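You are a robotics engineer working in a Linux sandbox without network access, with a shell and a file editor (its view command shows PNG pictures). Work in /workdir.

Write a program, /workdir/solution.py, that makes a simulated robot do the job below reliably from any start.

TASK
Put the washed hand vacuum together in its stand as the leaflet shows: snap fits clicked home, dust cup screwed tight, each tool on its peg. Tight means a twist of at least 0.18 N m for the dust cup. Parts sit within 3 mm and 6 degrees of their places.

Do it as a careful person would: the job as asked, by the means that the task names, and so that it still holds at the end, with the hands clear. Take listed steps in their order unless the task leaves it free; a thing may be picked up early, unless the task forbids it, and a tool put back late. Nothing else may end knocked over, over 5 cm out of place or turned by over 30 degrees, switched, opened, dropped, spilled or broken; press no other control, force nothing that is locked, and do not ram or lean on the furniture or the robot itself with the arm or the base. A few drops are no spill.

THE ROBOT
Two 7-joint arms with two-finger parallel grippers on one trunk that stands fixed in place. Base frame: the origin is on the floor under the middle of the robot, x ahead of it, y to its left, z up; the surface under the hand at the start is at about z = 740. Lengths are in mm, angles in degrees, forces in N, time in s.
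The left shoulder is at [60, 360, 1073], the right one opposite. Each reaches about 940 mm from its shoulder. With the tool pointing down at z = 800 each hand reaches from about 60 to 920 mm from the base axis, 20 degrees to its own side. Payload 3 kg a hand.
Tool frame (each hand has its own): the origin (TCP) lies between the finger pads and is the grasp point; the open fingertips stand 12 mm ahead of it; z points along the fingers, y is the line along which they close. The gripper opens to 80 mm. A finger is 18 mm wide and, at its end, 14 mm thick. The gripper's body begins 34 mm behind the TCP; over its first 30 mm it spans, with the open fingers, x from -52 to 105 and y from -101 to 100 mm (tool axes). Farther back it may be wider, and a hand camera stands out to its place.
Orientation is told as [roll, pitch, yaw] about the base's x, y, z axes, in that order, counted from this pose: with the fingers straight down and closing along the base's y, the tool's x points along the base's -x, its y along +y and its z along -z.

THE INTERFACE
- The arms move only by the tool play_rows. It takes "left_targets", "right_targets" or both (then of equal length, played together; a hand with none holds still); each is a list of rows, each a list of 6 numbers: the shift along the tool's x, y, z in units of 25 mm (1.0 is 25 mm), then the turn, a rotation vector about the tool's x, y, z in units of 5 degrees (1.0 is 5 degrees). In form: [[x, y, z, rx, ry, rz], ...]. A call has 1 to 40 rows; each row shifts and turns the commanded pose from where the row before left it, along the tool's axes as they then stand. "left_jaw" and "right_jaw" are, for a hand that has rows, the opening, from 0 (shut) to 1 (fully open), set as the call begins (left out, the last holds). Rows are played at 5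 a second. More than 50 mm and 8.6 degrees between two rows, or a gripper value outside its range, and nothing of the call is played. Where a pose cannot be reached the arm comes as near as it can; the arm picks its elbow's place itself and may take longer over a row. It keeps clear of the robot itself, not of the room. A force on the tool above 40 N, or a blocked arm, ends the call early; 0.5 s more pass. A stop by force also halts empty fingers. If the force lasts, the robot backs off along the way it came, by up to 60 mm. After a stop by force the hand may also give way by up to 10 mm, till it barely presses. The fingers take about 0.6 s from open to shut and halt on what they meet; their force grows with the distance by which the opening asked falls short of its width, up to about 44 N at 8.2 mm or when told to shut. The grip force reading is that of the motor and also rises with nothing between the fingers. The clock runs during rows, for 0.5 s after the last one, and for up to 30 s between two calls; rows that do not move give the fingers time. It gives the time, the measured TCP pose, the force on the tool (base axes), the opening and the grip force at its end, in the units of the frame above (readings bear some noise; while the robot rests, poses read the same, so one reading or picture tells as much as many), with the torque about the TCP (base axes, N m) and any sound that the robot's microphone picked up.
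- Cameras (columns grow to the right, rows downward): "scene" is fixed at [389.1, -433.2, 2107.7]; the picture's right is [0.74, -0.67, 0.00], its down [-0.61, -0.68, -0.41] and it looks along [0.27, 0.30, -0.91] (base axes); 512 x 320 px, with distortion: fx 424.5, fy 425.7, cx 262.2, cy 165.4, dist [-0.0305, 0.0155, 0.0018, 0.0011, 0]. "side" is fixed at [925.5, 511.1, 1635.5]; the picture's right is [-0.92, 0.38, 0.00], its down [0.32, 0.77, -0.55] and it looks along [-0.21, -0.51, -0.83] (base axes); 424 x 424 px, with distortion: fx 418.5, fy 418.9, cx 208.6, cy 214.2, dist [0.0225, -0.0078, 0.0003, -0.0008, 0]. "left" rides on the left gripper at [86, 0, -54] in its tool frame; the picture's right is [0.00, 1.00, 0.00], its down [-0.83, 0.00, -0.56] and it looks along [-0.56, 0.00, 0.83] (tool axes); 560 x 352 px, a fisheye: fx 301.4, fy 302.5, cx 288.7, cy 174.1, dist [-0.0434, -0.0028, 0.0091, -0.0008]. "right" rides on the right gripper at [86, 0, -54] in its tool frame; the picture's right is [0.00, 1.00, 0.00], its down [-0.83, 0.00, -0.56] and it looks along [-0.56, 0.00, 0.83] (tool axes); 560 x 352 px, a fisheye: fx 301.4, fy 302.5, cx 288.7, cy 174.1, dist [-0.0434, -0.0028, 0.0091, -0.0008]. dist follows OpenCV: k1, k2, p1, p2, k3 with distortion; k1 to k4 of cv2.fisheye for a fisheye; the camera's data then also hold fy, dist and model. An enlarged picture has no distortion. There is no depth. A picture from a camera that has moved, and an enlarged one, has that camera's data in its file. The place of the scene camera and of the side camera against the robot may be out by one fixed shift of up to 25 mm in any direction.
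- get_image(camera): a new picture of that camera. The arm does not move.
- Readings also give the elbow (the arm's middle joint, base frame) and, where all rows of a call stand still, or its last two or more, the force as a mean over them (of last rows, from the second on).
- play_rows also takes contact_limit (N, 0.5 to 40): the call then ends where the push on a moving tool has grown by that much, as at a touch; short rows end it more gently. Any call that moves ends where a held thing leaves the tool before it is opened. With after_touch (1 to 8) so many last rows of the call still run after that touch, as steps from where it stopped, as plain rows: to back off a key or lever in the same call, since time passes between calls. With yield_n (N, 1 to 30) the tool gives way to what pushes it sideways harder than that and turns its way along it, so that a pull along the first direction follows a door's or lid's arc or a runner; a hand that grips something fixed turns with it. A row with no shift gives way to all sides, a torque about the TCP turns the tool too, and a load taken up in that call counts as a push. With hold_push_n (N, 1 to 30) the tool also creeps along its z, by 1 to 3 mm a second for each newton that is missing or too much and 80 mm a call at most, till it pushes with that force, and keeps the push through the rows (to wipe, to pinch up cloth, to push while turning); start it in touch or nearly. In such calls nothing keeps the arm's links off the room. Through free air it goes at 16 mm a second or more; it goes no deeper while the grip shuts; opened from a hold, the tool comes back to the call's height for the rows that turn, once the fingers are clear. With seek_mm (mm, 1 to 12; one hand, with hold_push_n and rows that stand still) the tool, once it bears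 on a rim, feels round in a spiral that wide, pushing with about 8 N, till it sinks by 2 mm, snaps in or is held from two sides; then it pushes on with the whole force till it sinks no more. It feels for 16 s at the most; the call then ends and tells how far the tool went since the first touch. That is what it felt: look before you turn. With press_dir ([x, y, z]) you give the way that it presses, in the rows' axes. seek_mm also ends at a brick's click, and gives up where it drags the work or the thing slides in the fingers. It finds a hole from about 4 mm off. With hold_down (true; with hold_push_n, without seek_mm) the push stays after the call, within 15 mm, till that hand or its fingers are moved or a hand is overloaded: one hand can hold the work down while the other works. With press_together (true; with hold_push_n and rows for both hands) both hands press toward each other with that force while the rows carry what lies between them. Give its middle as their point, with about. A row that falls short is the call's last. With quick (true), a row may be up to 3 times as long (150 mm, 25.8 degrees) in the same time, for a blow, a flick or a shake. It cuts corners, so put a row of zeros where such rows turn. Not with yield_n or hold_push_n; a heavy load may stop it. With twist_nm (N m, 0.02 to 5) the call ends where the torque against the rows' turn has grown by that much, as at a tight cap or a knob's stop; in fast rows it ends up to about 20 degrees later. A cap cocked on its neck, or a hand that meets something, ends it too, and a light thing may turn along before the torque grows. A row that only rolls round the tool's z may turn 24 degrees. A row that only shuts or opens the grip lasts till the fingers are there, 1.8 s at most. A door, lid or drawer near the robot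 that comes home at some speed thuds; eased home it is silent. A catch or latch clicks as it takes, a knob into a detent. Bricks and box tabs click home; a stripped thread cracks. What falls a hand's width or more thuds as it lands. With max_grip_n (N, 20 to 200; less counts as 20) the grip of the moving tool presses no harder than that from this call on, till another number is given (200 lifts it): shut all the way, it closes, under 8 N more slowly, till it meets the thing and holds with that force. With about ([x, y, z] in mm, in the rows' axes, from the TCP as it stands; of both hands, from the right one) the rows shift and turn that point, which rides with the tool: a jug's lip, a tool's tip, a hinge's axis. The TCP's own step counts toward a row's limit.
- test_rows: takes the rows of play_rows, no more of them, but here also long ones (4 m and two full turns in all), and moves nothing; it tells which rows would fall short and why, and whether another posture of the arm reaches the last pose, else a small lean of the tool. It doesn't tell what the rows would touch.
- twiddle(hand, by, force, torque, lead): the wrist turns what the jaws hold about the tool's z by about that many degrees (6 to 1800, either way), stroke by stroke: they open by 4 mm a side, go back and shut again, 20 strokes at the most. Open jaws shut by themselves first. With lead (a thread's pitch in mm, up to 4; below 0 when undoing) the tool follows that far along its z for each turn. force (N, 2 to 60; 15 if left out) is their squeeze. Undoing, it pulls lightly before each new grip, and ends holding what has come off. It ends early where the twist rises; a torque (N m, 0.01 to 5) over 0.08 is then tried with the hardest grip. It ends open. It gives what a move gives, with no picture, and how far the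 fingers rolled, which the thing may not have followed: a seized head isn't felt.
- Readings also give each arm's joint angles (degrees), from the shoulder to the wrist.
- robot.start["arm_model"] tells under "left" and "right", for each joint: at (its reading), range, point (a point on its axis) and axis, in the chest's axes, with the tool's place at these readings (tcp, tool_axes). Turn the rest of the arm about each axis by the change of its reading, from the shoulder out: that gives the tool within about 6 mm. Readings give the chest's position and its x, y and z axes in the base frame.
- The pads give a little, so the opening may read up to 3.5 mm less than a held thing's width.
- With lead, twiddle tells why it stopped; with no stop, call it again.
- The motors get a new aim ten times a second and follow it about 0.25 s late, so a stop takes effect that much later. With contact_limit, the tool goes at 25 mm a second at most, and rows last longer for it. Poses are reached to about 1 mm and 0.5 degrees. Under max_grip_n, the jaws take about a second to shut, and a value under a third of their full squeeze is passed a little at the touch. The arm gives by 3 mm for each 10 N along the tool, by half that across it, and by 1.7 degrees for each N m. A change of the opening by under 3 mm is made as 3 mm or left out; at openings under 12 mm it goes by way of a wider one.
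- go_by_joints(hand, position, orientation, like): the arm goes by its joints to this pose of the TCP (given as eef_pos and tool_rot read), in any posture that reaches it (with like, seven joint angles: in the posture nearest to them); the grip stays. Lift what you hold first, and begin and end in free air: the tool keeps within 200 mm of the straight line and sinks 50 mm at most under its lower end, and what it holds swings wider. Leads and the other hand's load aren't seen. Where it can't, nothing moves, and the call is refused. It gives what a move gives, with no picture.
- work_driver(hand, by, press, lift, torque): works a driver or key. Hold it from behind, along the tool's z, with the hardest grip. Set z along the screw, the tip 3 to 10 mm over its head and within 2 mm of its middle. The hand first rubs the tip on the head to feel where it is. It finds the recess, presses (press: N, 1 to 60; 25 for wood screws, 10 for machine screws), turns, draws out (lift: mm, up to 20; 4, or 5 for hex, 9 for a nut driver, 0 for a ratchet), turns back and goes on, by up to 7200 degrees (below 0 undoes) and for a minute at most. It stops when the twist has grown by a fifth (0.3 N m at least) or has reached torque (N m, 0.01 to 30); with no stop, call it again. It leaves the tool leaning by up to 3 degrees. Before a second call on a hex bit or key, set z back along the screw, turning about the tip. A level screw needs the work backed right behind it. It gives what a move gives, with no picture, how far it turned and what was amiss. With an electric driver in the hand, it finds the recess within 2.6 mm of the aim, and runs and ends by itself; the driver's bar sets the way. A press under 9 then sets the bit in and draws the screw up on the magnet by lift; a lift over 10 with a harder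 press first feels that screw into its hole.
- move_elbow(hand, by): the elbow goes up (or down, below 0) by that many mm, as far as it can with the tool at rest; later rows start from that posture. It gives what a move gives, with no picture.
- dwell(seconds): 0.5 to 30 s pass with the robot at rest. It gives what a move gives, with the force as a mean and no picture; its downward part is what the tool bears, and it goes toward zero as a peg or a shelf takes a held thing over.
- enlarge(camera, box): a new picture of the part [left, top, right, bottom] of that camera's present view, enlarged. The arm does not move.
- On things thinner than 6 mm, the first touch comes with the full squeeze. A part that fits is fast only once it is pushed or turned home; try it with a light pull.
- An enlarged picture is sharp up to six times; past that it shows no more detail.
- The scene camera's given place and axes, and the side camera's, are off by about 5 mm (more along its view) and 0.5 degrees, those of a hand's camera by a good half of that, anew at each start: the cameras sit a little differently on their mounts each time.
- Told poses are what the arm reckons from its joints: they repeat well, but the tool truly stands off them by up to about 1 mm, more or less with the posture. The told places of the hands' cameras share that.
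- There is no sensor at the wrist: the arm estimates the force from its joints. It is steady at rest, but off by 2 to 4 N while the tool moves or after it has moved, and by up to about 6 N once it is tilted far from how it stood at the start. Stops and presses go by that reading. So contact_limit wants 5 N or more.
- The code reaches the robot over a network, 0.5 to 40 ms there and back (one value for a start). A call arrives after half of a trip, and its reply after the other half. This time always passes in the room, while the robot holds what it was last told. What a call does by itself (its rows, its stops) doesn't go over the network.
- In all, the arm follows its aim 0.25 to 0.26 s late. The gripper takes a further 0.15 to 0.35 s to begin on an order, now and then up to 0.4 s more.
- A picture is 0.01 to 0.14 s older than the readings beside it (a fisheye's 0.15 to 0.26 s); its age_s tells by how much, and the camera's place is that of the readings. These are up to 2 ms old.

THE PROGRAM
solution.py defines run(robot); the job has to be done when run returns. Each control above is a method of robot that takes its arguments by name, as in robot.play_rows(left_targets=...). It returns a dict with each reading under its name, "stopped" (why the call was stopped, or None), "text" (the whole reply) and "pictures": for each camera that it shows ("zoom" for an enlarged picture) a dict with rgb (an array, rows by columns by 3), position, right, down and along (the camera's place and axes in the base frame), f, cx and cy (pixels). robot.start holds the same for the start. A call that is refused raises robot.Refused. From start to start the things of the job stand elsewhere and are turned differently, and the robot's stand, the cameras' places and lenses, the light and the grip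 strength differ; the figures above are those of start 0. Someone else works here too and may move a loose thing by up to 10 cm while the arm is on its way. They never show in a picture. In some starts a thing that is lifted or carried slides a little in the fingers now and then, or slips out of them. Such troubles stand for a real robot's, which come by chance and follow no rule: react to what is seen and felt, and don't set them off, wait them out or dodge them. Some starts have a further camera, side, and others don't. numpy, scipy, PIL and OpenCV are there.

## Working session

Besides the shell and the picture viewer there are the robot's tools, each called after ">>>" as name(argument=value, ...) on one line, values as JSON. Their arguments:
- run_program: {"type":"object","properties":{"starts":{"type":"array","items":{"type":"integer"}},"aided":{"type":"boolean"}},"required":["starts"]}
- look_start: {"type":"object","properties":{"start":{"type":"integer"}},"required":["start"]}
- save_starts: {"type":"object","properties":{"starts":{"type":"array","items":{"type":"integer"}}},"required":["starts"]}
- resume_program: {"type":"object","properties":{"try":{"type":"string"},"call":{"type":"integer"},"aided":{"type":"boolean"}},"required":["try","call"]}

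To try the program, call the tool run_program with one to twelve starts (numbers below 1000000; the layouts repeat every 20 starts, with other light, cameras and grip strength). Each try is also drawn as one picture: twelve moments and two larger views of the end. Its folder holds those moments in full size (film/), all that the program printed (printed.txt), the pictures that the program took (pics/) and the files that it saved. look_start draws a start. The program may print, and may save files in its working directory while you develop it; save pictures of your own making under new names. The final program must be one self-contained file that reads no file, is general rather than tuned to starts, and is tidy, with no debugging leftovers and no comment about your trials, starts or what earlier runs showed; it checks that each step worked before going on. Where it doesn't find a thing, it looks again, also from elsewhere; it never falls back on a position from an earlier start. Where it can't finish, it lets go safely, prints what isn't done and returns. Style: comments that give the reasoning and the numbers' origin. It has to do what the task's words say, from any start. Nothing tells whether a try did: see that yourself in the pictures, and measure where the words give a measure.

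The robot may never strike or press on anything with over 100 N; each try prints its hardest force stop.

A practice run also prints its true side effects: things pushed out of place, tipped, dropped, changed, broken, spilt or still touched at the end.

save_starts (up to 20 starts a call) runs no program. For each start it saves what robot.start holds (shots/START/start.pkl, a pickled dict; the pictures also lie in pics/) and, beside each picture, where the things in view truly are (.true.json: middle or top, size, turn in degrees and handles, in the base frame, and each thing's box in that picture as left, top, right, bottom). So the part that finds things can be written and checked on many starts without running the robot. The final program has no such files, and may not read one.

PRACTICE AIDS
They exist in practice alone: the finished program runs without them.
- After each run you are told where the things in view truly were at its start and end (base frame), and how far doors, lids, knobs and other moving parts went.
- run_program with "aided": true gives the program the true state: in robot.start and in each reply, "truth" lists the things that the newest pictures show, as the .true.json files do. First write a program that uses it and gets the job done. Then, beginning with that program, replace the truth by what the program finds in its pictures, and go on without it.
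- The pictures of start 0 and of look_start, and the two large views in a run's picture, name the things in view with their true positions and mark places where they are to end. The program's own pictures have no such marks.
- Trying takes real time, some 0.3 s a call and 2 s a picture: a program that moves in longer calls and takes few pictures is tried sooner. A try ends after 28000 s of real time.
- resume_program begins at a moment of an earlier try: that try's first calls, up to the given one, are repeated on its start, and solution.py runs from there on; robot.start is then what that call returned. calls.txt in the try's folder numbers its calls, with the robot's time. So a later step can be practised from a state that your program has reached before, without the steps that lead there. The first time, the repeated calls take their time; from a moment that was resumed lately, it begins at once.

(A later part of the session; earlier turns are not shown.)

```bash
cd /workdir && cat src/80_job.py
```

```text
# ======================================================================================
# The job
# ======================================================================================

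# Tool poses (x, y outward, yaw) for looking over the table from above the leaflet and the finished
# vacuum. Each spot shows from several sides. The second round is for things that the first one misses.
SURVEYS = (((700, 450, -90), (720, 180, -90), (640, 100, 0), (720, 30, 90), (700, 250, 90), (580, 350, 0)),
           ((560, 540, 0), (760, 560, -45), (780, 300, -20), (770, 90, 30), (520, 20, 45), (500, 240, 0), (520, 420, 90)))
SURVEY_Z = 1020
PARKING = (420, 420, 1060)

TRIES = 7               # fresh starts that each part gets
GRIP = 30               # N: pads at this force carry about 40 N of push, more than any snap fit wants
PRESS = 32              # N: snap fits want up to 25, and the robot stops itself at 40
STIFFNESS = np.array([6.7, 6.7, 1.7])       # N per mm that the aim lies beyond a blocked tool
TIGHT = 0.45            # N m: the 0.18 asked for, with room for the reading's 0.1 of noise
# Where to aim next when a part lands on a rim: mm toward the camera, which is the less sure direction, and across.
# The steps are as wide as the narrowest chamfer.
SEARCH = 1.2 * np.array([(0, 0), (1, 0), (-1, 0), (0, 1), (0, -1), (2, 0), (-2, 0), (1.5, 1.5), (-1.5, 1.5), (1.5, -1.5), (-1.5, -1.5)])


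class Job:
    def __init__(self, robot):
        self.link = Link(robot)
        self.arms = [Arm(self.link, side) for side in ("left", "right")]
        self.bench = Bench()
        self.planner = Planner(self.bench, self.arms)
        self.carrying = None        # the move that is under way
        self.tamped = set()         # the parts that have been pressed with the fingertips since they were put on
        self.tight = False

    # ---- getting about ----

    def travel(self, arm, goal, posture=None):
        if posture is None:
            (posture,), (cost,) = postures_for(arm.chain, goal[None], np.vstack([SEEDS, arm.joints]))
            if cost == np.inf:
                raise Trouble(f"out of the {arm.side} arm's reach")
        way = self.planner.path(arm, goal, posture)
        # The robot finds its own way within a hop, so the hops are kept short.
        stops = [joints for a, b in zip(way, way[1:])
                 for joints in np.linspace(a, b, math.ceil(np.abs((b - a) / (30, 30, 30, 30, 45, 45, 70)).max()) + 1)[1:]]
        for joints in stops[:-1]:
            arm.hop(arm.chain.forward(joints[None])[0][0], joints)
        arm.hop(goal, posture)
        arm.play([Arm.STILL] * 3)       # a picture is a quarter of a second old

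    def park(self, arm):
        goal = shift(np.array(PARKING) * (1, arm.outward, 1)) @ DOWN
        if apart(arm.T, goal)[0] > 20:
            self.travel(arm, goal)

    def give_way_to(self, arm):
        self.park(next(other for other in self.arms if other is not arm))

    def withdraw(self, arm):
        """Lifts the hand, wherever it is, till it is clear of everything."""
        balls = placed(arm.balls(), np.array([raised(arm.T, rise) for rise in Planner.RISES]))
        free = (self.bench.clearance(balls) > 12) & ((balls[..., 2] - balls[..., 3]).min(1) > OVERHEAD)
        if not free[0]:
            arm.step(0, 0, Planner.RISES[free.argmax() if free.any() else -1], contact_limit=2 * TOUCH)

    # ---- looking ----

    def survey(self):
        """Maps the table. Parts that are still where the map has them aren't searched for again."""
        bench, views = self.bench, []
        for poses in SURVEYS:
            for arm in self.arms:
                self.give_way_to(arm)
                arm.jaws(80)        # open fingers hide the least
                for x, y, yaw in poses:
                    self.travel(arm, shift(x, y * arm.outward, SURVEY_Z) @ turn(Z, yaw * arm.outward) @ DOWN)
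                    views.append(arm.look())
            if not bench.find_supports(views):
                continue
            bench.calibrate(views, (6, 4, 2.5, 1.5))
            bench.forget_moved(views)
            self.search(bench.missing(), views)
            if bench.begun and poses is SURVEYS[0]:
                if bench.due() in bench.missing():      # it may have got onto its seat, where no search of the table finds it
                    bench.things[bench.due()] = Thing(bench.due(), bench.seat(bench.due()))
                    self.secure(bench.due())
                self.search(self.check_seated(bench.suspects), views)
                bench.suspects.clear()
            if not bench.missing():
                return
        if "stand" not in bench.things:
            raise Trouble("the stand isn't to be seen")

    def search(self, names, views):
        """Finds these parts in the views. Doubtful finds get a close look, and the next best is tried if they fail it."""
        bench = self.bench
        for _ in range(3):
            doubtful = bench.find_parts(names, views)
            bench.calibrate(views, (2.5, 1.5, 1))
            bench.settle()
            for thing in sorted((bench.things[name] for name in doubtful), key=lambda thing: thing.centre[1]):
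                try:
                    # Chance edges can pass for a lying part from one side, but hardly from two.
                    for _ in range(1 if thing.axis[2] > 0.99 else 2):
                        self.confirm(thing, self.go_and_see(thing).look(thing.skin))
                except Trouble:
                    bench.refute(thing)
            names = [name for name in doubtful if name not in bench.things]
            if not names:
                return

    def go_and_see(self, thing, end_on=False):
        """Brings a hand to where its camera sees the thing well, and gives that arm."""
        arm, goal, posture = self.planner.viewpoint(thing, end_on)
        self.bench.used_eyes.append((thing.name, apply(goal, CAMERA)))
        self.give_way_to(arm)
        self.travel(arm, goal, posture)
        return arm

    def check_ends(self, name):
        """The filter and the strainer look nearly alike from both ends. A look onto one end tells which it is."""
        thing = self.bench.things[name]
        view = self.go_and_see(thing, end_on=True).look(thing.skin)
        self.confirm(thing, view)
        other_way = Thing(name, thing.T @ about(turn(X, 180), thing.shape.middle))
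        if name == "filter":
            wrong = wrong_end(thing, view)
        else:       # the mesh is off the middle, and only the shut end is chamfered
            wrong = np.argmax([refit(t, [view], resting_slack(t, 1), self.bench.others(thing)) for t in (thing, other_way)])
        if wrong:
            thing.T = other_way.T

    def check_seated(self, names):
        """Looks whether these parts are still in their places. Gives those that are gone from there."""
        bench = self.bench
        names = [name for name in bench.seated if name in names]
        for name in names:
            bench.seated.remove(name)
            self.secure(name)
            if name not in bench.seated:
                print(f"The {name} isn't in its place any more.")
        return [name for name in names if name not in bench.things]

    def confirm(self, thing, view):
        """Makes sure that a close view shows a resting thing about where the map has it, and puts the map right."""
        bench, seen = self.bench, copy.copy(thing)
        share = refit(seen, [view], resting_slack(thing, 1), bench.others(thing))
        if thing.name not in bench.seated:      # nothing else can have taken the place of a seated part
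            share *= plausible(seen, view, bench.others(thing))
        if share < SEEN[thing.name]:
            bench.refute(thing)
            raise Trouble(f"the {thing.name} isn't where it was")
        thing.T = seen.T

    def sight_load(self, arm, view):
        """Finds how the part lies in the fingers: it can shift along the pads and swivel between them."""
        axes, pads, trials = arm.T[:3, :3], apply(arm.T, PAD * Z), []
        for slide, swivel in itertools.product((0, 10), (0, -20, 20)):
            load = arm.load
            load.T = shift(0, 0, -slide) @ about(turn(axes[:, 1], swivel), pads) @ load.T
            trials.append((refit(load, [view], (1, 0.3, 1, 0.5, 2.5, 0.5), self.bench.others(load), axes), load.T))
            if trials[0][0] > SEEN[arm.held]:       # it is about where it was
                break
        share, T = max(trials, key=lambda trial: trial[0])
        if share < SEEN[load.name]:
            if arm.opening < arm.held_width - 4 or arm.reading("grip_force") < 0.25:      # nothing is between the pads
                arm.held = None
            raise Trouble(f"the {load.name} isn't in the fingers as it should be")
        arm.grip = inverse(arm.T) @ T

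    def sight_seat(self, name, view, load=()):
        """Finds what the part goes onto, if the view shows it."""
        bench = self.bench
        receiver = bench.things[PARTS[name].onto]
        before, others = receiver.T, [*bench.others(receiver), *load]
        if len(visible_edges(receiver, view, others)) < 40:
            return
        share = refit(receiver, [view], (1, 1, 0.3, 0.01, 0.01, 0.01 if receiver.shape.round else 0.2), others)
        moved = apply(receiver.T @ inverse(before), bench.seat(name)[:3, 3]) - bench.seat(name)[:3, 3]
        if share < SEEN[receiver.name] or np.linalg.norm(moved) > 8:
            receiver.T = before
            bench.refute(receiver)
            raise Trouble(f"the {receiver.name} isn't where it was")
        for other in ["stand", *bench.seated]:
            if bench.things[other] is not receiver:
                bench.things[other].T = shift(moved) @ bench.things[other].T

    def mouth(self, name):
        """Points round the top of what the part goes onto."""
        seat = self.bench.seat(name)
        return apply(seat, np.array(list(itertools.product((-26, 26), (-26, 26), (PARTS[name].travel, PARTS[name].travel - 20)))))

    # ---- taking and leaving ----

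    def come_down(self, arm, thing, grasp, station, opening, rises=None):
        """Brings the open hand down over a part, aiming by two pictures on the way."""
        thing.T = station.part
        arm.jaws(opening)
        self.travel(arm, raised(thing.T @ grasp.T, station.rise), station.posture)
        views = []
        for rise in rises or (station.rise, 32):
            arm.reach(raised(thing.T @ grasp.T, rise), contact_limit=TOUCH)
            views.append(arm.look(thing.skin))
            self.confirm(thing, views[-1])
        refit(thing, views, resting_slack(thing, 1), self.bench.others(thing))

    def pinch_lightly(self, arm, width, least, most):
        """Grips a soft part with a force between these two, so that it stays about round.

        The jaws miss the opening asked by up to 1 mm and push with 5.4 N for each mm, and they make no
        small changes. So they open and shut again until the force is right.
        """
        ask = width - 0.4
        for tries in range(25):
            arm.jaws(ask, max_grip_n=200)
            force, dent = arm.reading("grip_force"), width - arm.opening
            if force <= least:
                ask -= 0.2 + 0.3 * max(-dent, 0)
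            elif force >= most or dent > 1.5 + tries / 5:
                ask += np.clip((force - (least + most) / 2) / 8, 0.2, 0.5)
            else:
                return
            arm.jaws(width + 5)
        raise Trouble("the jaws find no light grip")

    def take(self, move):
        name, arm, grasp, thing = move.name, move.arm, move.grasp, self.bench.things[move.name]
        self.give_way_to(arm)
        self.come_down(arm, thing, grasp, move.source, grasp.width + 10)
        self.planner.failed.append(grasp)       # till the part is let go as planned
        arm.reach(thing.T @ grasp.T, pace=5, contact_limit=TOUCH)
        if name == "ring":
            self.pinch_lightly(arm, grasp.width, 0.35, 1.5)
        elif name == "foam":
            self.pinch_lightly(arm, grasp.width - 1.5, 0.6, 2.8)
        else:
            arm.jaws(0, max_grip_n=GRIP)
        if abs(arm.opening - grasp.width) > 4.5:
            raise Trouble(f"the fingers closed to {arm.opening:.0f} mm on the {name}")
        arm.held, arm.held_width, arm.grip = name, arm.opening, inverse(grasp.T)
        self.carrying = move._replace(source=move.source._replace(part=thing.T))
        del self.bench.things[name]
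        self.bench.begun = True
        self.tamped.discard(name)
        if name == "cup":
            self.tight, self.bench.screwed = False, 0.0
        arm.reach(raised(thing.T @ grasp.T, 14), pace=2)
        arm.reach(raised(thing.T @ grasp.T, move.source.rise))
        self.sight_load(arm, arm.look(arm.load.skin))

    def let_go(self, arm, rise):
        load = Thing(arm.held, arm.load.T)
        arm.jaws(self.carrying.grasp.width + 7)
        self.bench.things[load.name], arm.held, self.carrying = load, None, None
        arm.reach(raised(arm.aim, rise), contact_limit=2 * TOUCH)

    def put_down(self, arm, station):
        """Leaves the held part on a free place."""
        def tool(rise):
            return raised(station.part, rise) @ inverse(arm.grip)

        name = arm.held
        self.travel(arm, tool(station.rise), station.posture)
        try:
            self.sight_load(arm, arm.look(arm.load.skin))
        except Trouble as trouble:      # if it is still there, it is set down by feel and not dropped
            print(trouble)
        if not arm.line(tool(25), contact_limit=TOUCH):
            arm.line(tool(-0.5), pace=2, contact_limit=TOUCH)
        self.let_go(arm, station.rise)
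        self.bench.things[name].T = station.part

    def latched(self, name):
        """Whether all snap fits up to this part have been heard to click, and none to pop open since."""
        due = sum(PARTS[other].snaps for other in {name, *self.bench.seated})
        return self.link.sounds.count("snap") - self.link.sounds.count("pop") >= due

    def press(self, arm, name, idle, force, depth):
        """Pushes straight down, up to that force, by `depth` at most or till the awaited click; then eases off."""
        start, aim, awaited = arm.T[:3, 3], arm.aim, not self.latched(name)
        for _ in range(16):
            load, moved = arm.force - idle, arm.T[:3, 3] - start
            if load[2] > force - 1 or -moved[2] > depth or awaited and self.latched(name):
                break
            # Under load the arm also gives sideways; that would tip the work, so it is steered back.
            if arm.step(*0.7 * (load / STIFFNESS - moved)[:2], -min(2.5, (force - load[2]) / STIFFNESS[2])):
                break
        arm.line(raised(aim, arm.T[2, 3] - aim[2, 3]))

    def insert(self, arm, station):
        """Lowers the held part into its place and presses it home."""
        name = arm.held
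        part = PARTS[name]

        def tool(rise, aside=(0, 0)):
            seat = self.bench.seat(name)
            return shift(*aside, rise) @ pose(station.part[:3, :3], seat[:3, 3]) @ inverse(arm.grip)

        def look():
            view = arm.look(np.concatenate([arm.load.skin, self.mouth(name)]))
            self.sight_load(arm, view)
            self.sight_seat(name, view, [arm.load])

        def lower(rise, aside):
            """Goes down to that height over the seat, or till the part bears on something. Gives the height reached."""
            for _ in range(3):
                stopped = arm.line(tool(rise, aside), pace=1.5, contact_limit=TOUCH)
                if not stopped or "left the tool" not in stopped:
                    break
            if name in SOFT and rise > 0:       # these slide in the fingers before the arm feels a rim
                self.sight_load(arm, arm.look(arm.load.skin))
            return arm.load.T[2, 3] - self.bench.seat(name)[2, 3]

        end = RING_DROP if name == "ring" else 0
        self.travel(arm, tool(end + station.rise), station.posture)
        # A hand that leans far has the seat under its camera's chin; it stands back for the first look.
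        back = -50 * arm.T[:2, 2] * (arm.T[2, 0] > 0.5)
        arm.reach(tool(end + station.rise, back))
        look()
        arm.reach(tool(end + station.rise))
        toward = unit((apply(arm.T, CAMERA) - arm.load.centre) * (1, 1, 0))
        for aside in SEARCH @ np.array([toward, np.cross(Z, toward)])[:, :2]:
            arm.reach(tool(part.travel + 6), contact_limit=TOUCH)
            look()
            arm.reach(tool(part.travel + 3, aside), contact_limit=TOUCH)
            idle = arm.force
            gap = lower(max(part.snug - 6, end), aside)
            if gap < part.snug - 3:
                break
            arm.step(0, 0, part.travel + 5 - gap, pace=3)
        else:
            raise Trouble(f"the {name} doesn't go in")
        # From here the part is guided. If it binds, the hand gives way to it; drawn out, it would take the others along.
        for _ in range(3):
            if gap > end + 2:
                self.ease(arm, idle)
                gap = lower(end - 0.5, (arm.aim[:2, 3] - tool(0)[:2, 3]))
        if part.snaps and not self.latched(name):
            self.press(arm, name, idle, PRESS, gap + 6)
        self.let_go(arm, station.rise)

    def tamp(self, name):
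        """Presses a part home with the fingertips. Those for the ring and the foam straddle what these are on."""
        thing, opening = self.bench.things[name], dict(ring=42, foam=27).get(name, 0)
        grasp = Grasp(0, shift(0, 0, thing.shape.height) @ DOWN @ shift(0, 0, -12), opening)
        upright = raised(self.bench.seat(name), max(thing.centre[2] - thing.shape.middle[2] - self.bench.seat(name)[2, 3], 0))
        choices = self.planner.stations(name, Planner.alike(name, upright), grasp, opening, 28, skip=(name, PARTS[name].onto))
        if not choices:
            raise Trouble(f"no hand can press on the {name}")
        arm, station = min(choices.items(), key=lambda item: item[1].cost)
        self.give_way_to(arm)
        arm.jaws(opening, max_grip_n=200)
        self.travel(arm, raised(station.part @ grasp.T, station.rise), station.posture)
        arm.reach(raised(station.part @ grasp.T, 8), contact_limit=TOUCH)
        idle, home = arm.force, self.bench.seat(name)[2, 3] + thing.shape.height + 12
        arm.step(0, 0, home - 1 - arm.T[2, 3], pace=1.5, contact_limit=TOUCH)
        hard = PARTS[name].snaps or name not in SOFT and not self.latched(name)
        self.press(arm, name, idle, PRESS + 3 if hard else TOUCH, arm.T[2, 3] - home + 3)
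        arm.reach(raised(arm.aim, station.rise))
        arm.jaws(40)
        self.tamped.add(name)
        return arm

    def sight_on_seat(self, arm, name):
        """Looks for a part at its seat and on the way there. Gives the pose that the picture shows, or None."""
        bench, part = self.bench, PARTS[name]
        seat, others = bench.seat(name), bench.others(bench.things[name])
        view = arm.look(np.concatenate([Thing(name, seat).skin, Thing(name, raised(seat, part.snug)).skin, self.mouth(name)]))
        trials = []
        for rise in np.linspace(0, part.snug, part.snug // 10 + 1):       # it may have stuck on the way
            trial = Thing(name, raised(seat, rise))
            share = refit(trial, [view], (0.3, 0.3, 1.5, 1.5, 1.5, 0.01 if trial.shape.round else 2), others)
            trials.append((share * plausible(trial, view, others) - 0.05 * (rise > 0), trial.T))
        share, T = max(trials, key=lambda trial: trial[0])
        return T if share > SEEN[name] else None

    def sits_home(self, name, T):
        """The task allows 3 mm and 6 degrees.

        A part that is right down is held centred and upright by what it is on, closer than a picture
        could tell. So it is the height that counts, and for a flat nozzle the heading.
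        """
        off = inverse(self.bench.seat(name)) @ T
        return (math.hypot(*off[:2, 3]) < 4 and angle(off[:3, 2], Z) < 8 and abs(off[2, 3]) < 2.5
                and (SHAPES[name].round or abs(heading(off[:3, 0])) < 5))

    def secure(self, name, arm=None):
        """Checks a part that should be on its seat, and presses it home if need be.

        The first look is from where the given hand stands. Nothing is concluded against the part
        without a second look from elsewhere. The map gets the pose that the pictures show, or none.
        """
        bench, thing, home = self.bench, self.bench.things[name], False
        for tamps in range(3):
            shown = None
            for second in (False, True):
                T = self.sight_on_seat(arm if arm and not second else self.go_and_see(thing), name)
                shown = shown if T is None else T
                if T is not None and self.sits_home(name, T):
                    break
            if shown is None:
                break
            thing.T = shown
            # A tamp is harder than any snap fit wants, so after one the picture is proof enough.
            home = self.sits_home(name, shown) and (self.latched(name) or not PARTS[name].snaps or name in self.tamped)
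            if home or tamps == 2:
                break
            arm = self.tamp(name)
        # A part that has clicked home or is screwed tight is never taken up again: the whole vacuum would come along.
        if not home and (self.latched(name) if PARTS[name].snaps else name == "cup" and self.tight):
            print(f"The {name} is fast, though the pictures don't show it in its place.")
            thing.T, home = bench.seat(name), True
        if home:
            thing.T = pose(bench.seat(name)[:3, :3], (*thing.centre[:2], bench.seat(name)[2, 3]))
            bench.seated.append(name)
        elif shown is None:
            del bench.things[name]

    def install(self, name):
        for _ in range(7):
            if name not in self.bench.things:
                raise Trouble(f"the {name} isn't to be seen")
            if name == "filter" or name == "strainer" and self.bench.things[name].axis[2] < 0.9:
                self.check_ends(name)
            move = self.planner.first_move(name)
            self.take(move)
            (self.insert if move.to_seat else self.put_down)(move.arm, move.target)
            self.planner.failed.pop()
            if move.to_seat:
                self.secure(name, move.arm)
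                if name in self.bench.seated:
                    return
        raise Trouble(f"the {name} won't go home")

    # ---- the dust cup's thread ----

    def ease(self, arm, idle):
        """Moves a gripping hand sideways till it hardly pushes on the work."""
        load = (arm.force - idle) * (1, 1, 0)
        if np.linalg.norm(load) > 2.5:
            arm.step(load / STIFFNESS)

    def screw_cup(self):
        """One hand holds the motor, which would turn along in the stand; the other turns the cup."""
        bench = self.bench
        (holder, hold, holding), (turner, twist, turning) = self.planner.screwing()
        motor, cup = bench.things["motor"], bench.things["cup"]
        self.park(turner)
        self.come_down(holder, motor, hold, holding, hold.width + 12, (24, 0))      # from higher up, the cup hides it
        holder.reach(motor.T @ hold.T, pace=5, contact_limit=TOUCH)
        holder_idle = holder.force
        holder.jaws(0, max_grip_n=20)       # slips at about 0.65 N m, so the thread can't be stripped
        if abs(holder.opening - hold.width) > 3.5:
            raise Trouble("the hand missed the motor")
        self.ease(holder, holder_idle)
        self.come_down(turner, cup, twist, turning, twist.width + 8)
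        start = cup.T @ twist.T

        def torques():
            return np.array([turner.reading("torque")[2], -holder.reading("torque")[2]])

        def roll(degrees, **limits):
            before = turner.aim
            stopped = turner.line(before @ turn(Z, degrees) @ shift(0, 0, CUP_THREAD * degrees / 360), turn_pace=3, **limits)
            bench.screwed += apart(before, turner.aim)[1]
            return stopped

        while not self.tight:
            if bench.screwed > 720:
                raise Trouble("the cup's thread doesn't take")
            turner.reach(start, pace=5, turn_pace=8, contact_limit=TOUCH if turner.T[2, 3] > start[2, 3] + 5 else None)
            idle, slack = turner.force, torques()
            turner.jaws(0, max_grip_n=GRIP)
            if abs(turner.opening - twist.width) > 3.5:
                raise Trouble("the hand missed the cup")
            self.ease(turner, idle)
            turner.step(0, 0, -3)        # 5 N, so that the thread catches
            for _ in range(2):
                stopped = roll(STROKE / 2, twist_nm=0.3)
                self.ease(turner, idle)
                # The twist grows by 0.13 N m a degree once the cup is down on the ring.
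                for _ in range(8 if stopped or np.mean(torques() - slack) > 0.2 else 0):
                    if np.mean(torques() - slack) > TIGHT:
                        self.tight = True
                        break
                    roll(1.5)
                if self.tight:
                    break
            turner.jaws(twist.width + 8)
            turner.aim = turner.T
        cup.T = bench.seat("cup")
        turner.reach(raised(turner.aim, turning.rise), contact_limit=2 * TOUCH)
        self.park(turner)
        holder.jaws(hold.width + 12)
        holder.reach(raised(holder.aim, holding.rise), contact_limit=2 * TOUCH)
        if not self.latched("cup"):       # a sideways push has unlatched the motor
            self.tamp("cup")

    # ---- the whole ----

    def recover(self):
        """Frees both hands after trouble, the upper one first."""
        move = self.carrying
        if move:
            self.bench.lost[move.name] = move.arm.T[:3, 3]
        for arm in sorted(self.arms, key=lambda arm: -arm.T[2, 3]):
            try:
                # A held part goes back where it came from, unless it is so far on that it would pull the others off.
                if arm.held and apart(arm.load.T, self.bench.seat(arm.held))[0] > PARTS[arm.held].snug - 3:
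                    self.withdraw(arm)
                    self.put_down(arm, move.source)
                    del self.bench.lost[move.name]
            except Trouble as trouble:
                print(trouble)
            try:
                arm.held = None
                arm.jaws(min(arm.opening + 10, 80))
                self.withdraw(arm)
                self.park(arm)
            except Trouble as trouble:
                print(trouble)
        self.carrying = None

    def undone(self):
        return [f"the {name} isn't in its place" for name in PARTS if name not in self.bench.seated] \
            + ["the cup isn't screwed tight"] * (not self.tight)

    def work(self):
        self.survey()
        for name in PARTS:
            if name not in self.bench.seated:
                self.install(name)
            if name == "cup" and not self.tight:
                self.screw_cup()
        self.check_seated(["cone", *PEG_X])
        for arm in self.arms:
            self.park(arm)
        if self.undone():
            raise Trouble("something has come off again")


def run(robot):
    job, setbacks = Job(robot), Counter()
    while max(setbacks.values(), default=0) < TRIES:
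        try:
            job.work()
            print("The vacuum is put together.")
            return
        except Trouble as trouble:
            print(trouble)
            setbacks[job.bench.due()] += 1
            job.recover()
    print("Not done:", "; ".join(job.undone()))
```

```bash
cd /workdir && cat src/00_head.py src/26_parts.py src/50_arm.py src/60_bench.py
```

```text
"""Puts the hand vacuum together in its stand, in the order of the leaflet."""
# onto: what the part is lined up with. seat: height of its foot over the stand's underside when it is
# home. travel: how far above that it first reaches over what is there. snug: how far above that it
# meets the rim that it has to get past. snaps: it has to be pressed. pinches: heights on the part at
# which the pads may take it, best first; a second number is the heading along which the fingers must
# close on a flat nozzle, a third how much shallower they take one that lies flat. The low pinches
# are for a part that has fallen.
Part = namedtuple("Part", "onto seat travel snug snaps pinches")
PARTS = dict(       # in the leaflet's order; the tools from the outermost peg in, so none is reached over
    battery=Part("stand", 20, 26, 26, False, (46, 36, 26, 16)),
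    motor=Part("battery", 78, 10, 10, True, (48, 38, 28, 18)),
    ring=Part("motor", 133, 27, 15, False, (-0.5, 7.8)),
    filter=Part("motor", 148, 12, 12, True, (24, 17, 31, 10)),
    foam=Part("filter", 148, 40, 40, False, (30, 22)),
    strainer=Part("foam", 148, 40, 36, False, (34, 24, 12)),
    cup=Part("strainer", 142, 51, 45, False, (50, 40, 28, 18)),
    cone=Part("cup", 201, 10, 10, True, (8.5, 35.5)),
    mattress=Part("stand", 20, 21, 21, False, ((56, 90), (56, 0), (55, 0, 6), (12, 0), (12, 90))),
    brush=Part("stand", 20, 21, 21, False, (40, 15)),
    crevice=Part("stand", 20, 21, 21, False, ((70, 0), (58, 0), (76, 0), (50, 90, 4), (14, 0), (14, 90))),
    tube=Part("stand", 20, 21, 21, False, (72, 91.5, 56, 36, 16)))
SOFT = ("ring", "foam")     # they are pinched lightly, and they fit either way up
CUP_THREAD = 4.0        # mm: the thread's pitch, and about how far the cup sinks from its first turn to tight

TABLE_Z = 740.0
FLOORS = dict(tray=6, stand=20)                 # how high things stand on these
BOSS_SEAT = 12                                  # the ring waits on a boss, this far over its tray's floor
WORK_AREA = ((450, 990), (-620, 620))           # x and y of the table before the robot
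IN_REACH = ((450, 990), (-764, 764))            # a part that falls may roll farther
OVERHEAD = 865.0                                # above this, no loose part can be met (the tube is 100 mm tall)


# ======================================================================================
# Driving the arms
# ======================================================================================

TOUCH = 8       # N: a guarded move ends here, clear of the force reading's 4 N of drift


class Trouble(Exception):
    """A step didn't go as it should. The job then looks round afresh and tries again."""


class Link:
    """The line to the robot. It keeps the latest readings and all that the microphone has heard."""

    def __init__(self, robot):
        self.robot, self.readings, self.sounds = robot, robot.start, []

    def call(self, control, **arguments):
        try:
            reply = getattr(self.robot, control)(**{key: value for key, value in arguments.items() if value is not None})
        except self.robot.Refused as refusal:
            raise Trouble(f"{control} was refused: {refusal}") from None
        if "left_eef_pos" in reply:
            self.readings = reply
        for line in reply["text"].splitlines():
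            if line.startswith("heard:"):
                self.sounds += line[6:].replace(",", " ").split()
        return reply


class Arm:
    STILL = [0.0] * 6

    def __init__(self, link, side):
        start = link.robot.start
        self.link, self.side, self.outward = link, side, 1 if side == "left" else -1
        self.chain = Chain(start["arm_model"][side], pose(np.transpose(start["chest axes"]), start["chest position"]),
                           self.outward)
        self.aim = self.T       # the pose last commanded
        self.mount = Mount()
        self.first_view = View(start["pictures"][side], self.mount, self.T, self.opening)
        self.held, self.grip, self.held_width = None, None, None      # the part's name, its pose in the tool, its width

    def reading(self, name):
        return np.array(self.link.readings[f"{self.side}_{name}"], float)

    @property
    def T(self):
        return pose(Rotation.from_euler("xyz", self.reading("tool_rot"), degrees=True).as_matrix(),
                    self.reading("eef_pos")) @ DOWN

    @property
    def joints(self):
        return self.reading("joint angles")

    @property
    def force(self):
        return self.reading("wrist_force")

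    @property
    def opening(self):
        return float(self.reading("gripper_width"))

    @property
    def load(self):
        # The foam goes oval between the pads. Taken for round, it would seem farther off than it is.
        squeeze = np.clip(round(2 * SHAPES["foam"].radius - 0.4 - self.opening), 0, 6) if self.held == "foam" else 0
        return Thing(self.held, self.T @ self.grip, squeeze)

    def balls(self):
        """The hand and what it holds, in the tool frame."""
        balls = hand_balls(round(self.opening))
        if self.held:
            balls = np.concatenate([balls, np.c_[apply(self.grip, SHAPES[self.held].skin[:200]), np.full(200, 3)]])
        return balls

    def play(self, rows, opening=None, **options):
        """Plays rows; gives the reason if they were stopped."""
        if opening is not None:
            options[self.side + "_jaw"] = float(np.clip(opening / 80, 0, 1))
        for k in range(0, len(rows), 40):
            stopped = self.link.call("play_rows", **{self.side + "_targets": rows[k:k + 40]}, **options)["stopped"]
            if stopped:
                return stopped
        return None

    def jaws(self, opening, **options):
        self.play([self.STILL] * 4, opening, **options)

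    def line(self, goal, pace=20.0, turn_pace=6.0, **limits):
        """Moves the aim straight to the goal, `pace` mm a row, and lets the arm settle.

        The joints move in steps that leave the tool some 0.3 mm to either side of its aim. Correcting
        by the readings would only add a second such error, so the rows count from the aim.
        """
        start = self.aim
        mm, degrees = apart(start, goal)
        count = max(1, math.ceil(mm / pace), math.ceil(degrees / turn_pace))
        marks = [between(start, goal, k / count) for k in range(count + 1)]
        steps = [inverse(a) @ b for a, b in zip(marks, marks[1:])]
        rows = [np.r_[T[:3, 3] / 25, np.degrees(rotvec(T[:3, :3])) / 5].tolist() for T in steps]
        stopped = self.play(rows + [self.STILL] * 3, **limits)
        self.aim = goal
        if stopped:     # the aim then lies on the line, as far along as the tool got
            way, got = (np.r_[T[:3, 3] - start[:3, 3], 50 * rotvec(start[:3, :3].T @ T[:3, :3])] for T in (goal, self.T))
            self.aim = between(start, goal, way @ got / (way @ way)) if way @ way > 1 else self.T
        return stopped

    def step(self, *by, **options):
        return self.line(shift(*by) @ self.aim, **options)

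    def must_go_on(self, stopped):
        """Whether a move is to be taken up again after this stop. Soft parts seem to leave the tool when they don't."""
        if stopped and "left the tool" not in stopped:
            raise Trouble(f"the {self.side} arm was {stopped}")
        if self.held and self.opening < self.held_width - 4:
            name, self.held = self.held, None
            raise Trouble(f"the {name} slipped out of the fingers")
        return bool(stopped)

    def reach(self, goal, **options):
        """Goes to the goal in a straight line through free air."""
        for _ in range(4):
            if max(apart(self.aim, goal)) > 0.05 and self.must_go_on(self.line(goal, **options)):
                continue
            if max(apart(self.T, goal)) < 1.3:
                return
            self.aim = self.T       # more than the joints' steps explain: the robot's aim isn't the one reckoned here
        if max(apart(self.T, goal)) > 4:
            raise Trouble(f"the {self.side} arm falls short of its goal")

    def hop(self, goal, posture):
        """Goes to the goal by the joints, ending in about that posture."""
        R = (goal @ DOWN)[:3, :3]
        yaw = math.atan2(R[1, 0], R[0, 0])
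        rest = turn(Z, -math.degrees(yaw))[:3, :3] @ R      # taken apart this way, a level tool is no special case
        angles = np.degrees([math.atan2(-rest[1, 2], rest[1, 1]), math.atan2(-rest[2, 0], rest[0, 0]), yaw])
        for _ in range(3):
            try:
                stopped = self.link.call("go_by_joints", hand=self.side, position=goal[:3, 3].tolist(),
                                         orientation=angles.tolist(), like=posture.tolist())["stopped"]
            except Trouble:     # refused: over a short hop the straight line is nearly the same way
                return self.reach(goal, contact_limit=2 * TOUCH)
            self.aim = self.T if stopped else goal
            if not self.must_go_on(stopped):
                return

    def look(self, points=None):
        """A picture from this hand's camera: all of it, or enlarged round the given points."""
        if points is None:
            picture = self.link.call("get_image", camera=self.side)["pictures"][self.side]
        else:
            # The camera rides with the tool, so the first picture tells where in the frame a point is.
            uv = self.first_view.pixels(apply(self.first_view.tool @ inverse(self.T), points))
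            size = np.array(self.first_view.rgb.shape[1::-1])
            low, high = np.clip(uv.min(0), 0, size), np.clip(uv.max(0), 0, size)
            half = np.clip((high - low).max() / 2 + 15, 45, size[1] // 2 - 1)
            middle = np.clip((low + high) / 2, half, size - half)
            box = [int(v) for v in (*(middle - half), *(middle + half))]
            picture = self.link.call("enlarge", camera=self.side, box=box)["pictures"]["zoom"]
        return View(picture, self.mount, self.T, self.opening)


# ======================================================================================
# The map of the table
# ======================================================================================

class Bench:
    # A rating is the share of edges found times the match of colours. A thing's true pose rates 0.2 to
    # 0.6. Empty places rate under 0.15, a wrong pose of the right thing up to 0.25, and a white part
    # on the leaflet's lines up to 0.35.
    FOUND, LIKELY, SURE = 0.14, 0.3, 0.42

    def __init__(self):
        self.things = {}        # by name: the stand, the trays, the ring's boss, and each part that isn't in a hand
        self.seated = []        # the parts that are in their places
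        self.suspects = set()   # those of them that a picture has since failed to show there
        self.begun = False      # whether anything has been picked up yet
        self.ratings = {}       # by name: how a part rated when it was found
        self.screwed = 0.0      # degrees that the cup has been turned since it was put on
        self.refuted = []       # things that a close look didn't find where the map had them
        self.used_eyes = []     # where a camera has been to check on something: (the thing's name, the place)
        self.lost = {}          # by name: where a part was when it left the fingers unasked

    def others(self, thing):
        """What may hide a thing."""
        return [t for t in self.things.values() if t.name not in (thing.name, "tray")
                and np.linalg.norm(t.centre - thing.centre) < t.shape.bound + thing.shape.bound + 120]

    def loose(self):
        return [name for name in PARTS if name in self.things and name not in self.seated]

    def missing(self):
        return [name for name in PARTS if name not in self.things]

    def supports(self):
        return [t for t in self.things.values() if t.name in FLOORS]

    def seat(self, name):
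        """Where the part belongs: on its peg, or on the axis of what it goes onto."""
        T = self.things["stand"].T @ shift(PEG_X.get(name, SOCKET_X), 0, PARTS[name].seat)
        if PARTS[name].onto != "stand":
            T[:2, 3] = self.things[PARTS[name].onto].centre[:2]
        return raised(T, -CUP_THREAD * min(self.screwed / 360, 1)) if name == "cup" else T

    def due(self):
        """The part whose turn it is."""
        return next((name for name in PARTS if name not in self.seated), None)

    def clearance(self, balls, skip=()):
        """For each set of balls (n, m, 4), the least room between it and anything on the map."""
        points, radius = balls[..., :3].reshape(-1, 3), balls[..., 3].ravel()
        gap = points[:, 2] - TABLE_Z
        low, high = points.min(0) - radius.max() - 20, points.max(0) + radius.max() + 20
        for name, thing in self.things.items():
            centre, bound = thing.centre, thing.shape.bound
            if name not in skip and np.all((centre + bound > low) & (centre - bound < high)):
                near = np.flatnonzero(points[:, 2] - radius < thing.skin[:, 2].max() + 20)
                near = near[np.linalg.norm(points[near] - centre, axis=1) - radius[near] < bound + 20]
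                gap[near] = np.minimum(gap[near], thing.distance(points[near]))
        return (gap - radius).reshape(balls.shape[:2]).min(1)

    def rate(self, thing, views, reaches=(4, 2.5, 1.5), slack=None):
        """Fits a thing to plain views, and tells how well its edges and its colours are borne out."""
        others = self.others(thing)
        edges, = fit([thing], views, [slack or resting_slack(thing, 3)], others, reaches)
        return edges * colour_match(thing, views, others) * min(1, 0.4 + 0.2 * len(views))

    def credit(self, thing):
        """A find counts for half each time that a close look has failed to see it there, or if it is far from where the part fell."""
        doubts = sum(t.name == thing.name and np.linalg.norm(t.centre - thing.centre) < 12 and angle(t.axis, thing.axis) < 30
                     for t in self.refuted)
        return 0.5 ** (doubts + (not self.likely_at(thing.name, thing.centre)))

    def refute(self, thing):
        """Notes that a close look didn't show a thing where the map has it."""
        if thing.name in self.loose():
            self.refuted.append(self.things.pop(thing.name))
        elif thing.name in self.seated:
            self.suspects.add(thing.name)

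    def likely_at(self, name, spots):
        """Which of the spots are near where the part fell or, if it never did, in the work area."""
        if name in self.lost:
            return np.linalg.norm((spots - self.lost[name])[..., :2], axis=-1) < 250
        return in_work_area(spots)

    def find_supports(self, views):
        """Puts the stand, the two trays and the leaflet on the map; tells whether the stand was found."""
        plans, found = [Plan(view, 12) for view in views], {}

        def search(name, keys, poses, **options):
            rated = [(self.rate(t, best_views(t, views, 6), (12, 7, 4, 2.5), (8, 8, 0.01, 0.01, 0.01, 4)), t)
                     for t in candidates(name, poses, plans, 2 + 2 * len(keys), **options)]
            for rating, thing in sorted(rated, key=lambda item: -item[0]):
                if keys and rating > self.FOUND and all(np.linalg.norm(thing.centre - t.centre) > 150 for t in found.values()):
                    found[keys.pop(0)] = thing

        search("stand", ["stand"], all_headings(SHAPES["stand"], [np.eye(4)], 12))
        if "stand" not in found:
            return False
        search("tray", ["first tray", "second tray"], all_headings(SHAPES["tray"], [np.eye(4)], 12))
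        # The leaflet faces the robot from behind the stand.
        middle = found["stand"].centre
        search("leaflet", ["leaflet"], [turn(Z, degrees) @ LEAFLET_LEAN for degrees in range(-120, -59, 5)],
               possible=lambda spots: (np.abs(spots[..., 0] - middle[0] - 175) < 70) & (np.abs(spots[..., 1] - middle[1]) < 160))
        # Close looks have placed the stand better than these views can, unless it has moved since.
        if self.seated and max(apart(found["stand"].T, self.things["stand"].T)) < 4:
            del found["stand"]
        self.things.update(found)
        for name in PARTS:      # what is in the stand goes with it
            if name in self.seated and "stand" in found:
                self.things[name].T = self.seat(name)
        return True

    def before_leaflet(self, spots):
        """The leaflet shows pictures of the parts, so nothing under or behind it counts."""
        if "leaflet" not in self.things:
            return np.ones(spots.shape[:-1], bool)
        across, up, _ = np.moveaxis(apply(inverse(self.things["leaflet"].T), spots), -1, 0)
        return (np.abs(across) > 215) | (up < -4)

    def forget_moved(self, views):
        """Takes off the map the loose parts that the views don't show well where it has them, or that are on the vacuum."""
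        for name in self.loose():
            thing, wanted = self.things[name], min(self.LIKELY, 0.8 * self.ratings.get(name, 1))
            if thing.foot > OVERHEAD - 60 or self.rate(thing, best_views(thing, views)) < wanted:
                del self.things[name]

    def find_parts(self, names, views):
        """Searches the views for these parts and maps those that it finds. Gives the finds that want a close look."""
        plans, rated, doubtful = [Plan(view, 4) for view in views if names], [], []
        for name in names:
            rests = SHAPES[name].rests()[:2 if name in SOFT else None]
            count = 5 + sum(t.name == name for t in self.refuted)
            # The slow search for fallen parts, and that far from where a part fell, are made only if need be.
            for near, some in itertools.product((True, False)[:1 + (name in self.lost)], (rests[:1], rests[1:])):
                if not any(rating * self.credit(thing) > self.LIKELY and thing.name == name for rating, thing in rated):
                    finds = candidates(name, all_headings(SHAPES[name], some, 4), plans, count, self.supports(),
                                       lambda spots: self.before_leaflet(spots) & (self.likely_at(name, spots) == near))
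                    rated += [(self.rate(t, best_views(t, views)), t) for t in finds]
        # The best ratings go first, and no two things can be in the same place.
        for rating, thing in sorted(rated, key=lambda item: -item[0] * self.credit(item[1])):
            taken = [t for t in self.things.values() if t.name in PARTS]
            if rating > self.FOUND and thing.name not in self.things and not any(
                    t.distance(thing.skin).min() < -3 or np.linalg.norm(t.centre - thing.centre) < 15 for t in taken):
                self.things[thing.name], self.ratings[thing.name] = thing, rating
                if rating * self.credit(thing) < self.SURE:
                    doubtful.append(thing.name)
        ring = self.things.get("ring")
        if "ring" in names and ring and ring.foot > surface_under(ring.centre, self.supports()) + BOSS_SEAT / 2:
            self.things["boss"] = Thing("boss", raised(ring.T, -BOSS_SEAT))
        return doubtful

    def calibrate(self, views, reaches):
        """Finds how the hand cameras truly sit, from things whose sizes and heights are known.

        That takes the full trays: with fewer things in view, the result would only get worse.
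        """
        if self.begun:
            return
        things = [t for t in self.things.values() if t.name != "boss" and t.axis[2] > 0.999]
        slack = [(3, 3, 0.01, 0.01, 0.01, 0.01 if t.shape.round else 2) for t in things]
        fit(things, views, slack, reaches=reaches, mounts=list(dict.fromkeys(view.mount for view in views)))

    def settle(self):
        """Pictures tell the height of a lying part to a few mm only; what it rests on tells it better."""
        for thing in (self.things[name] for name in self.loose()):
            if abs(thing.axis[2]) < 0.99:
                points = apply(thing.T, thing.shape.edge_at)
                gap = min((points[:, 2] - surface_under(points, self.supports())).min(),
                          *(np.min(t.distance(points)) for t in self.supports()))
                if abs(gap) < 3:
                    thing.T = raised(thing.T, -gap)
                thing.T = raised(thing.T, max(surface_under(points, self.supports()).min() - thing.foot, 0))

    def free_spots(self, name, radius):
        """Places where a part can be left for a while: on the trays, and on the table before the stand."""
        stand = self.things["stand"].T
        before = -stand[:3, 1] * np.sign(stand[0, 1])
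        spots = [stand[:3, 3] + 125 * before + along * stand[:3, 0] for along in (0, -70, 70, 130)]
        spots += [apply(t.T, np.array([x, y, 0.0])) for t in self.supports() if t.name == "tray"
                  for x in (-60, 0, 60) for y in (-85, -30, 30, 85)]
        spots = np.array([(*spot[:2], surface_under(spot, self.supports())) for spot in spots])
        room = np.array([min(t.distance(spot + (0, 0, 14)) for t in self.things.values() if t.name not in (name, "tray"))
                         for spot in spots])
        # Room for a finger beside the part; the roomiest of the near places first.
        order = np.argsort(np.linalg.norm(spots - stand[:3, 3], axis=1) - 3 * np.minimum(room, 70))
        return [spots[k] for k in order if room[k] > radius + 22]
```

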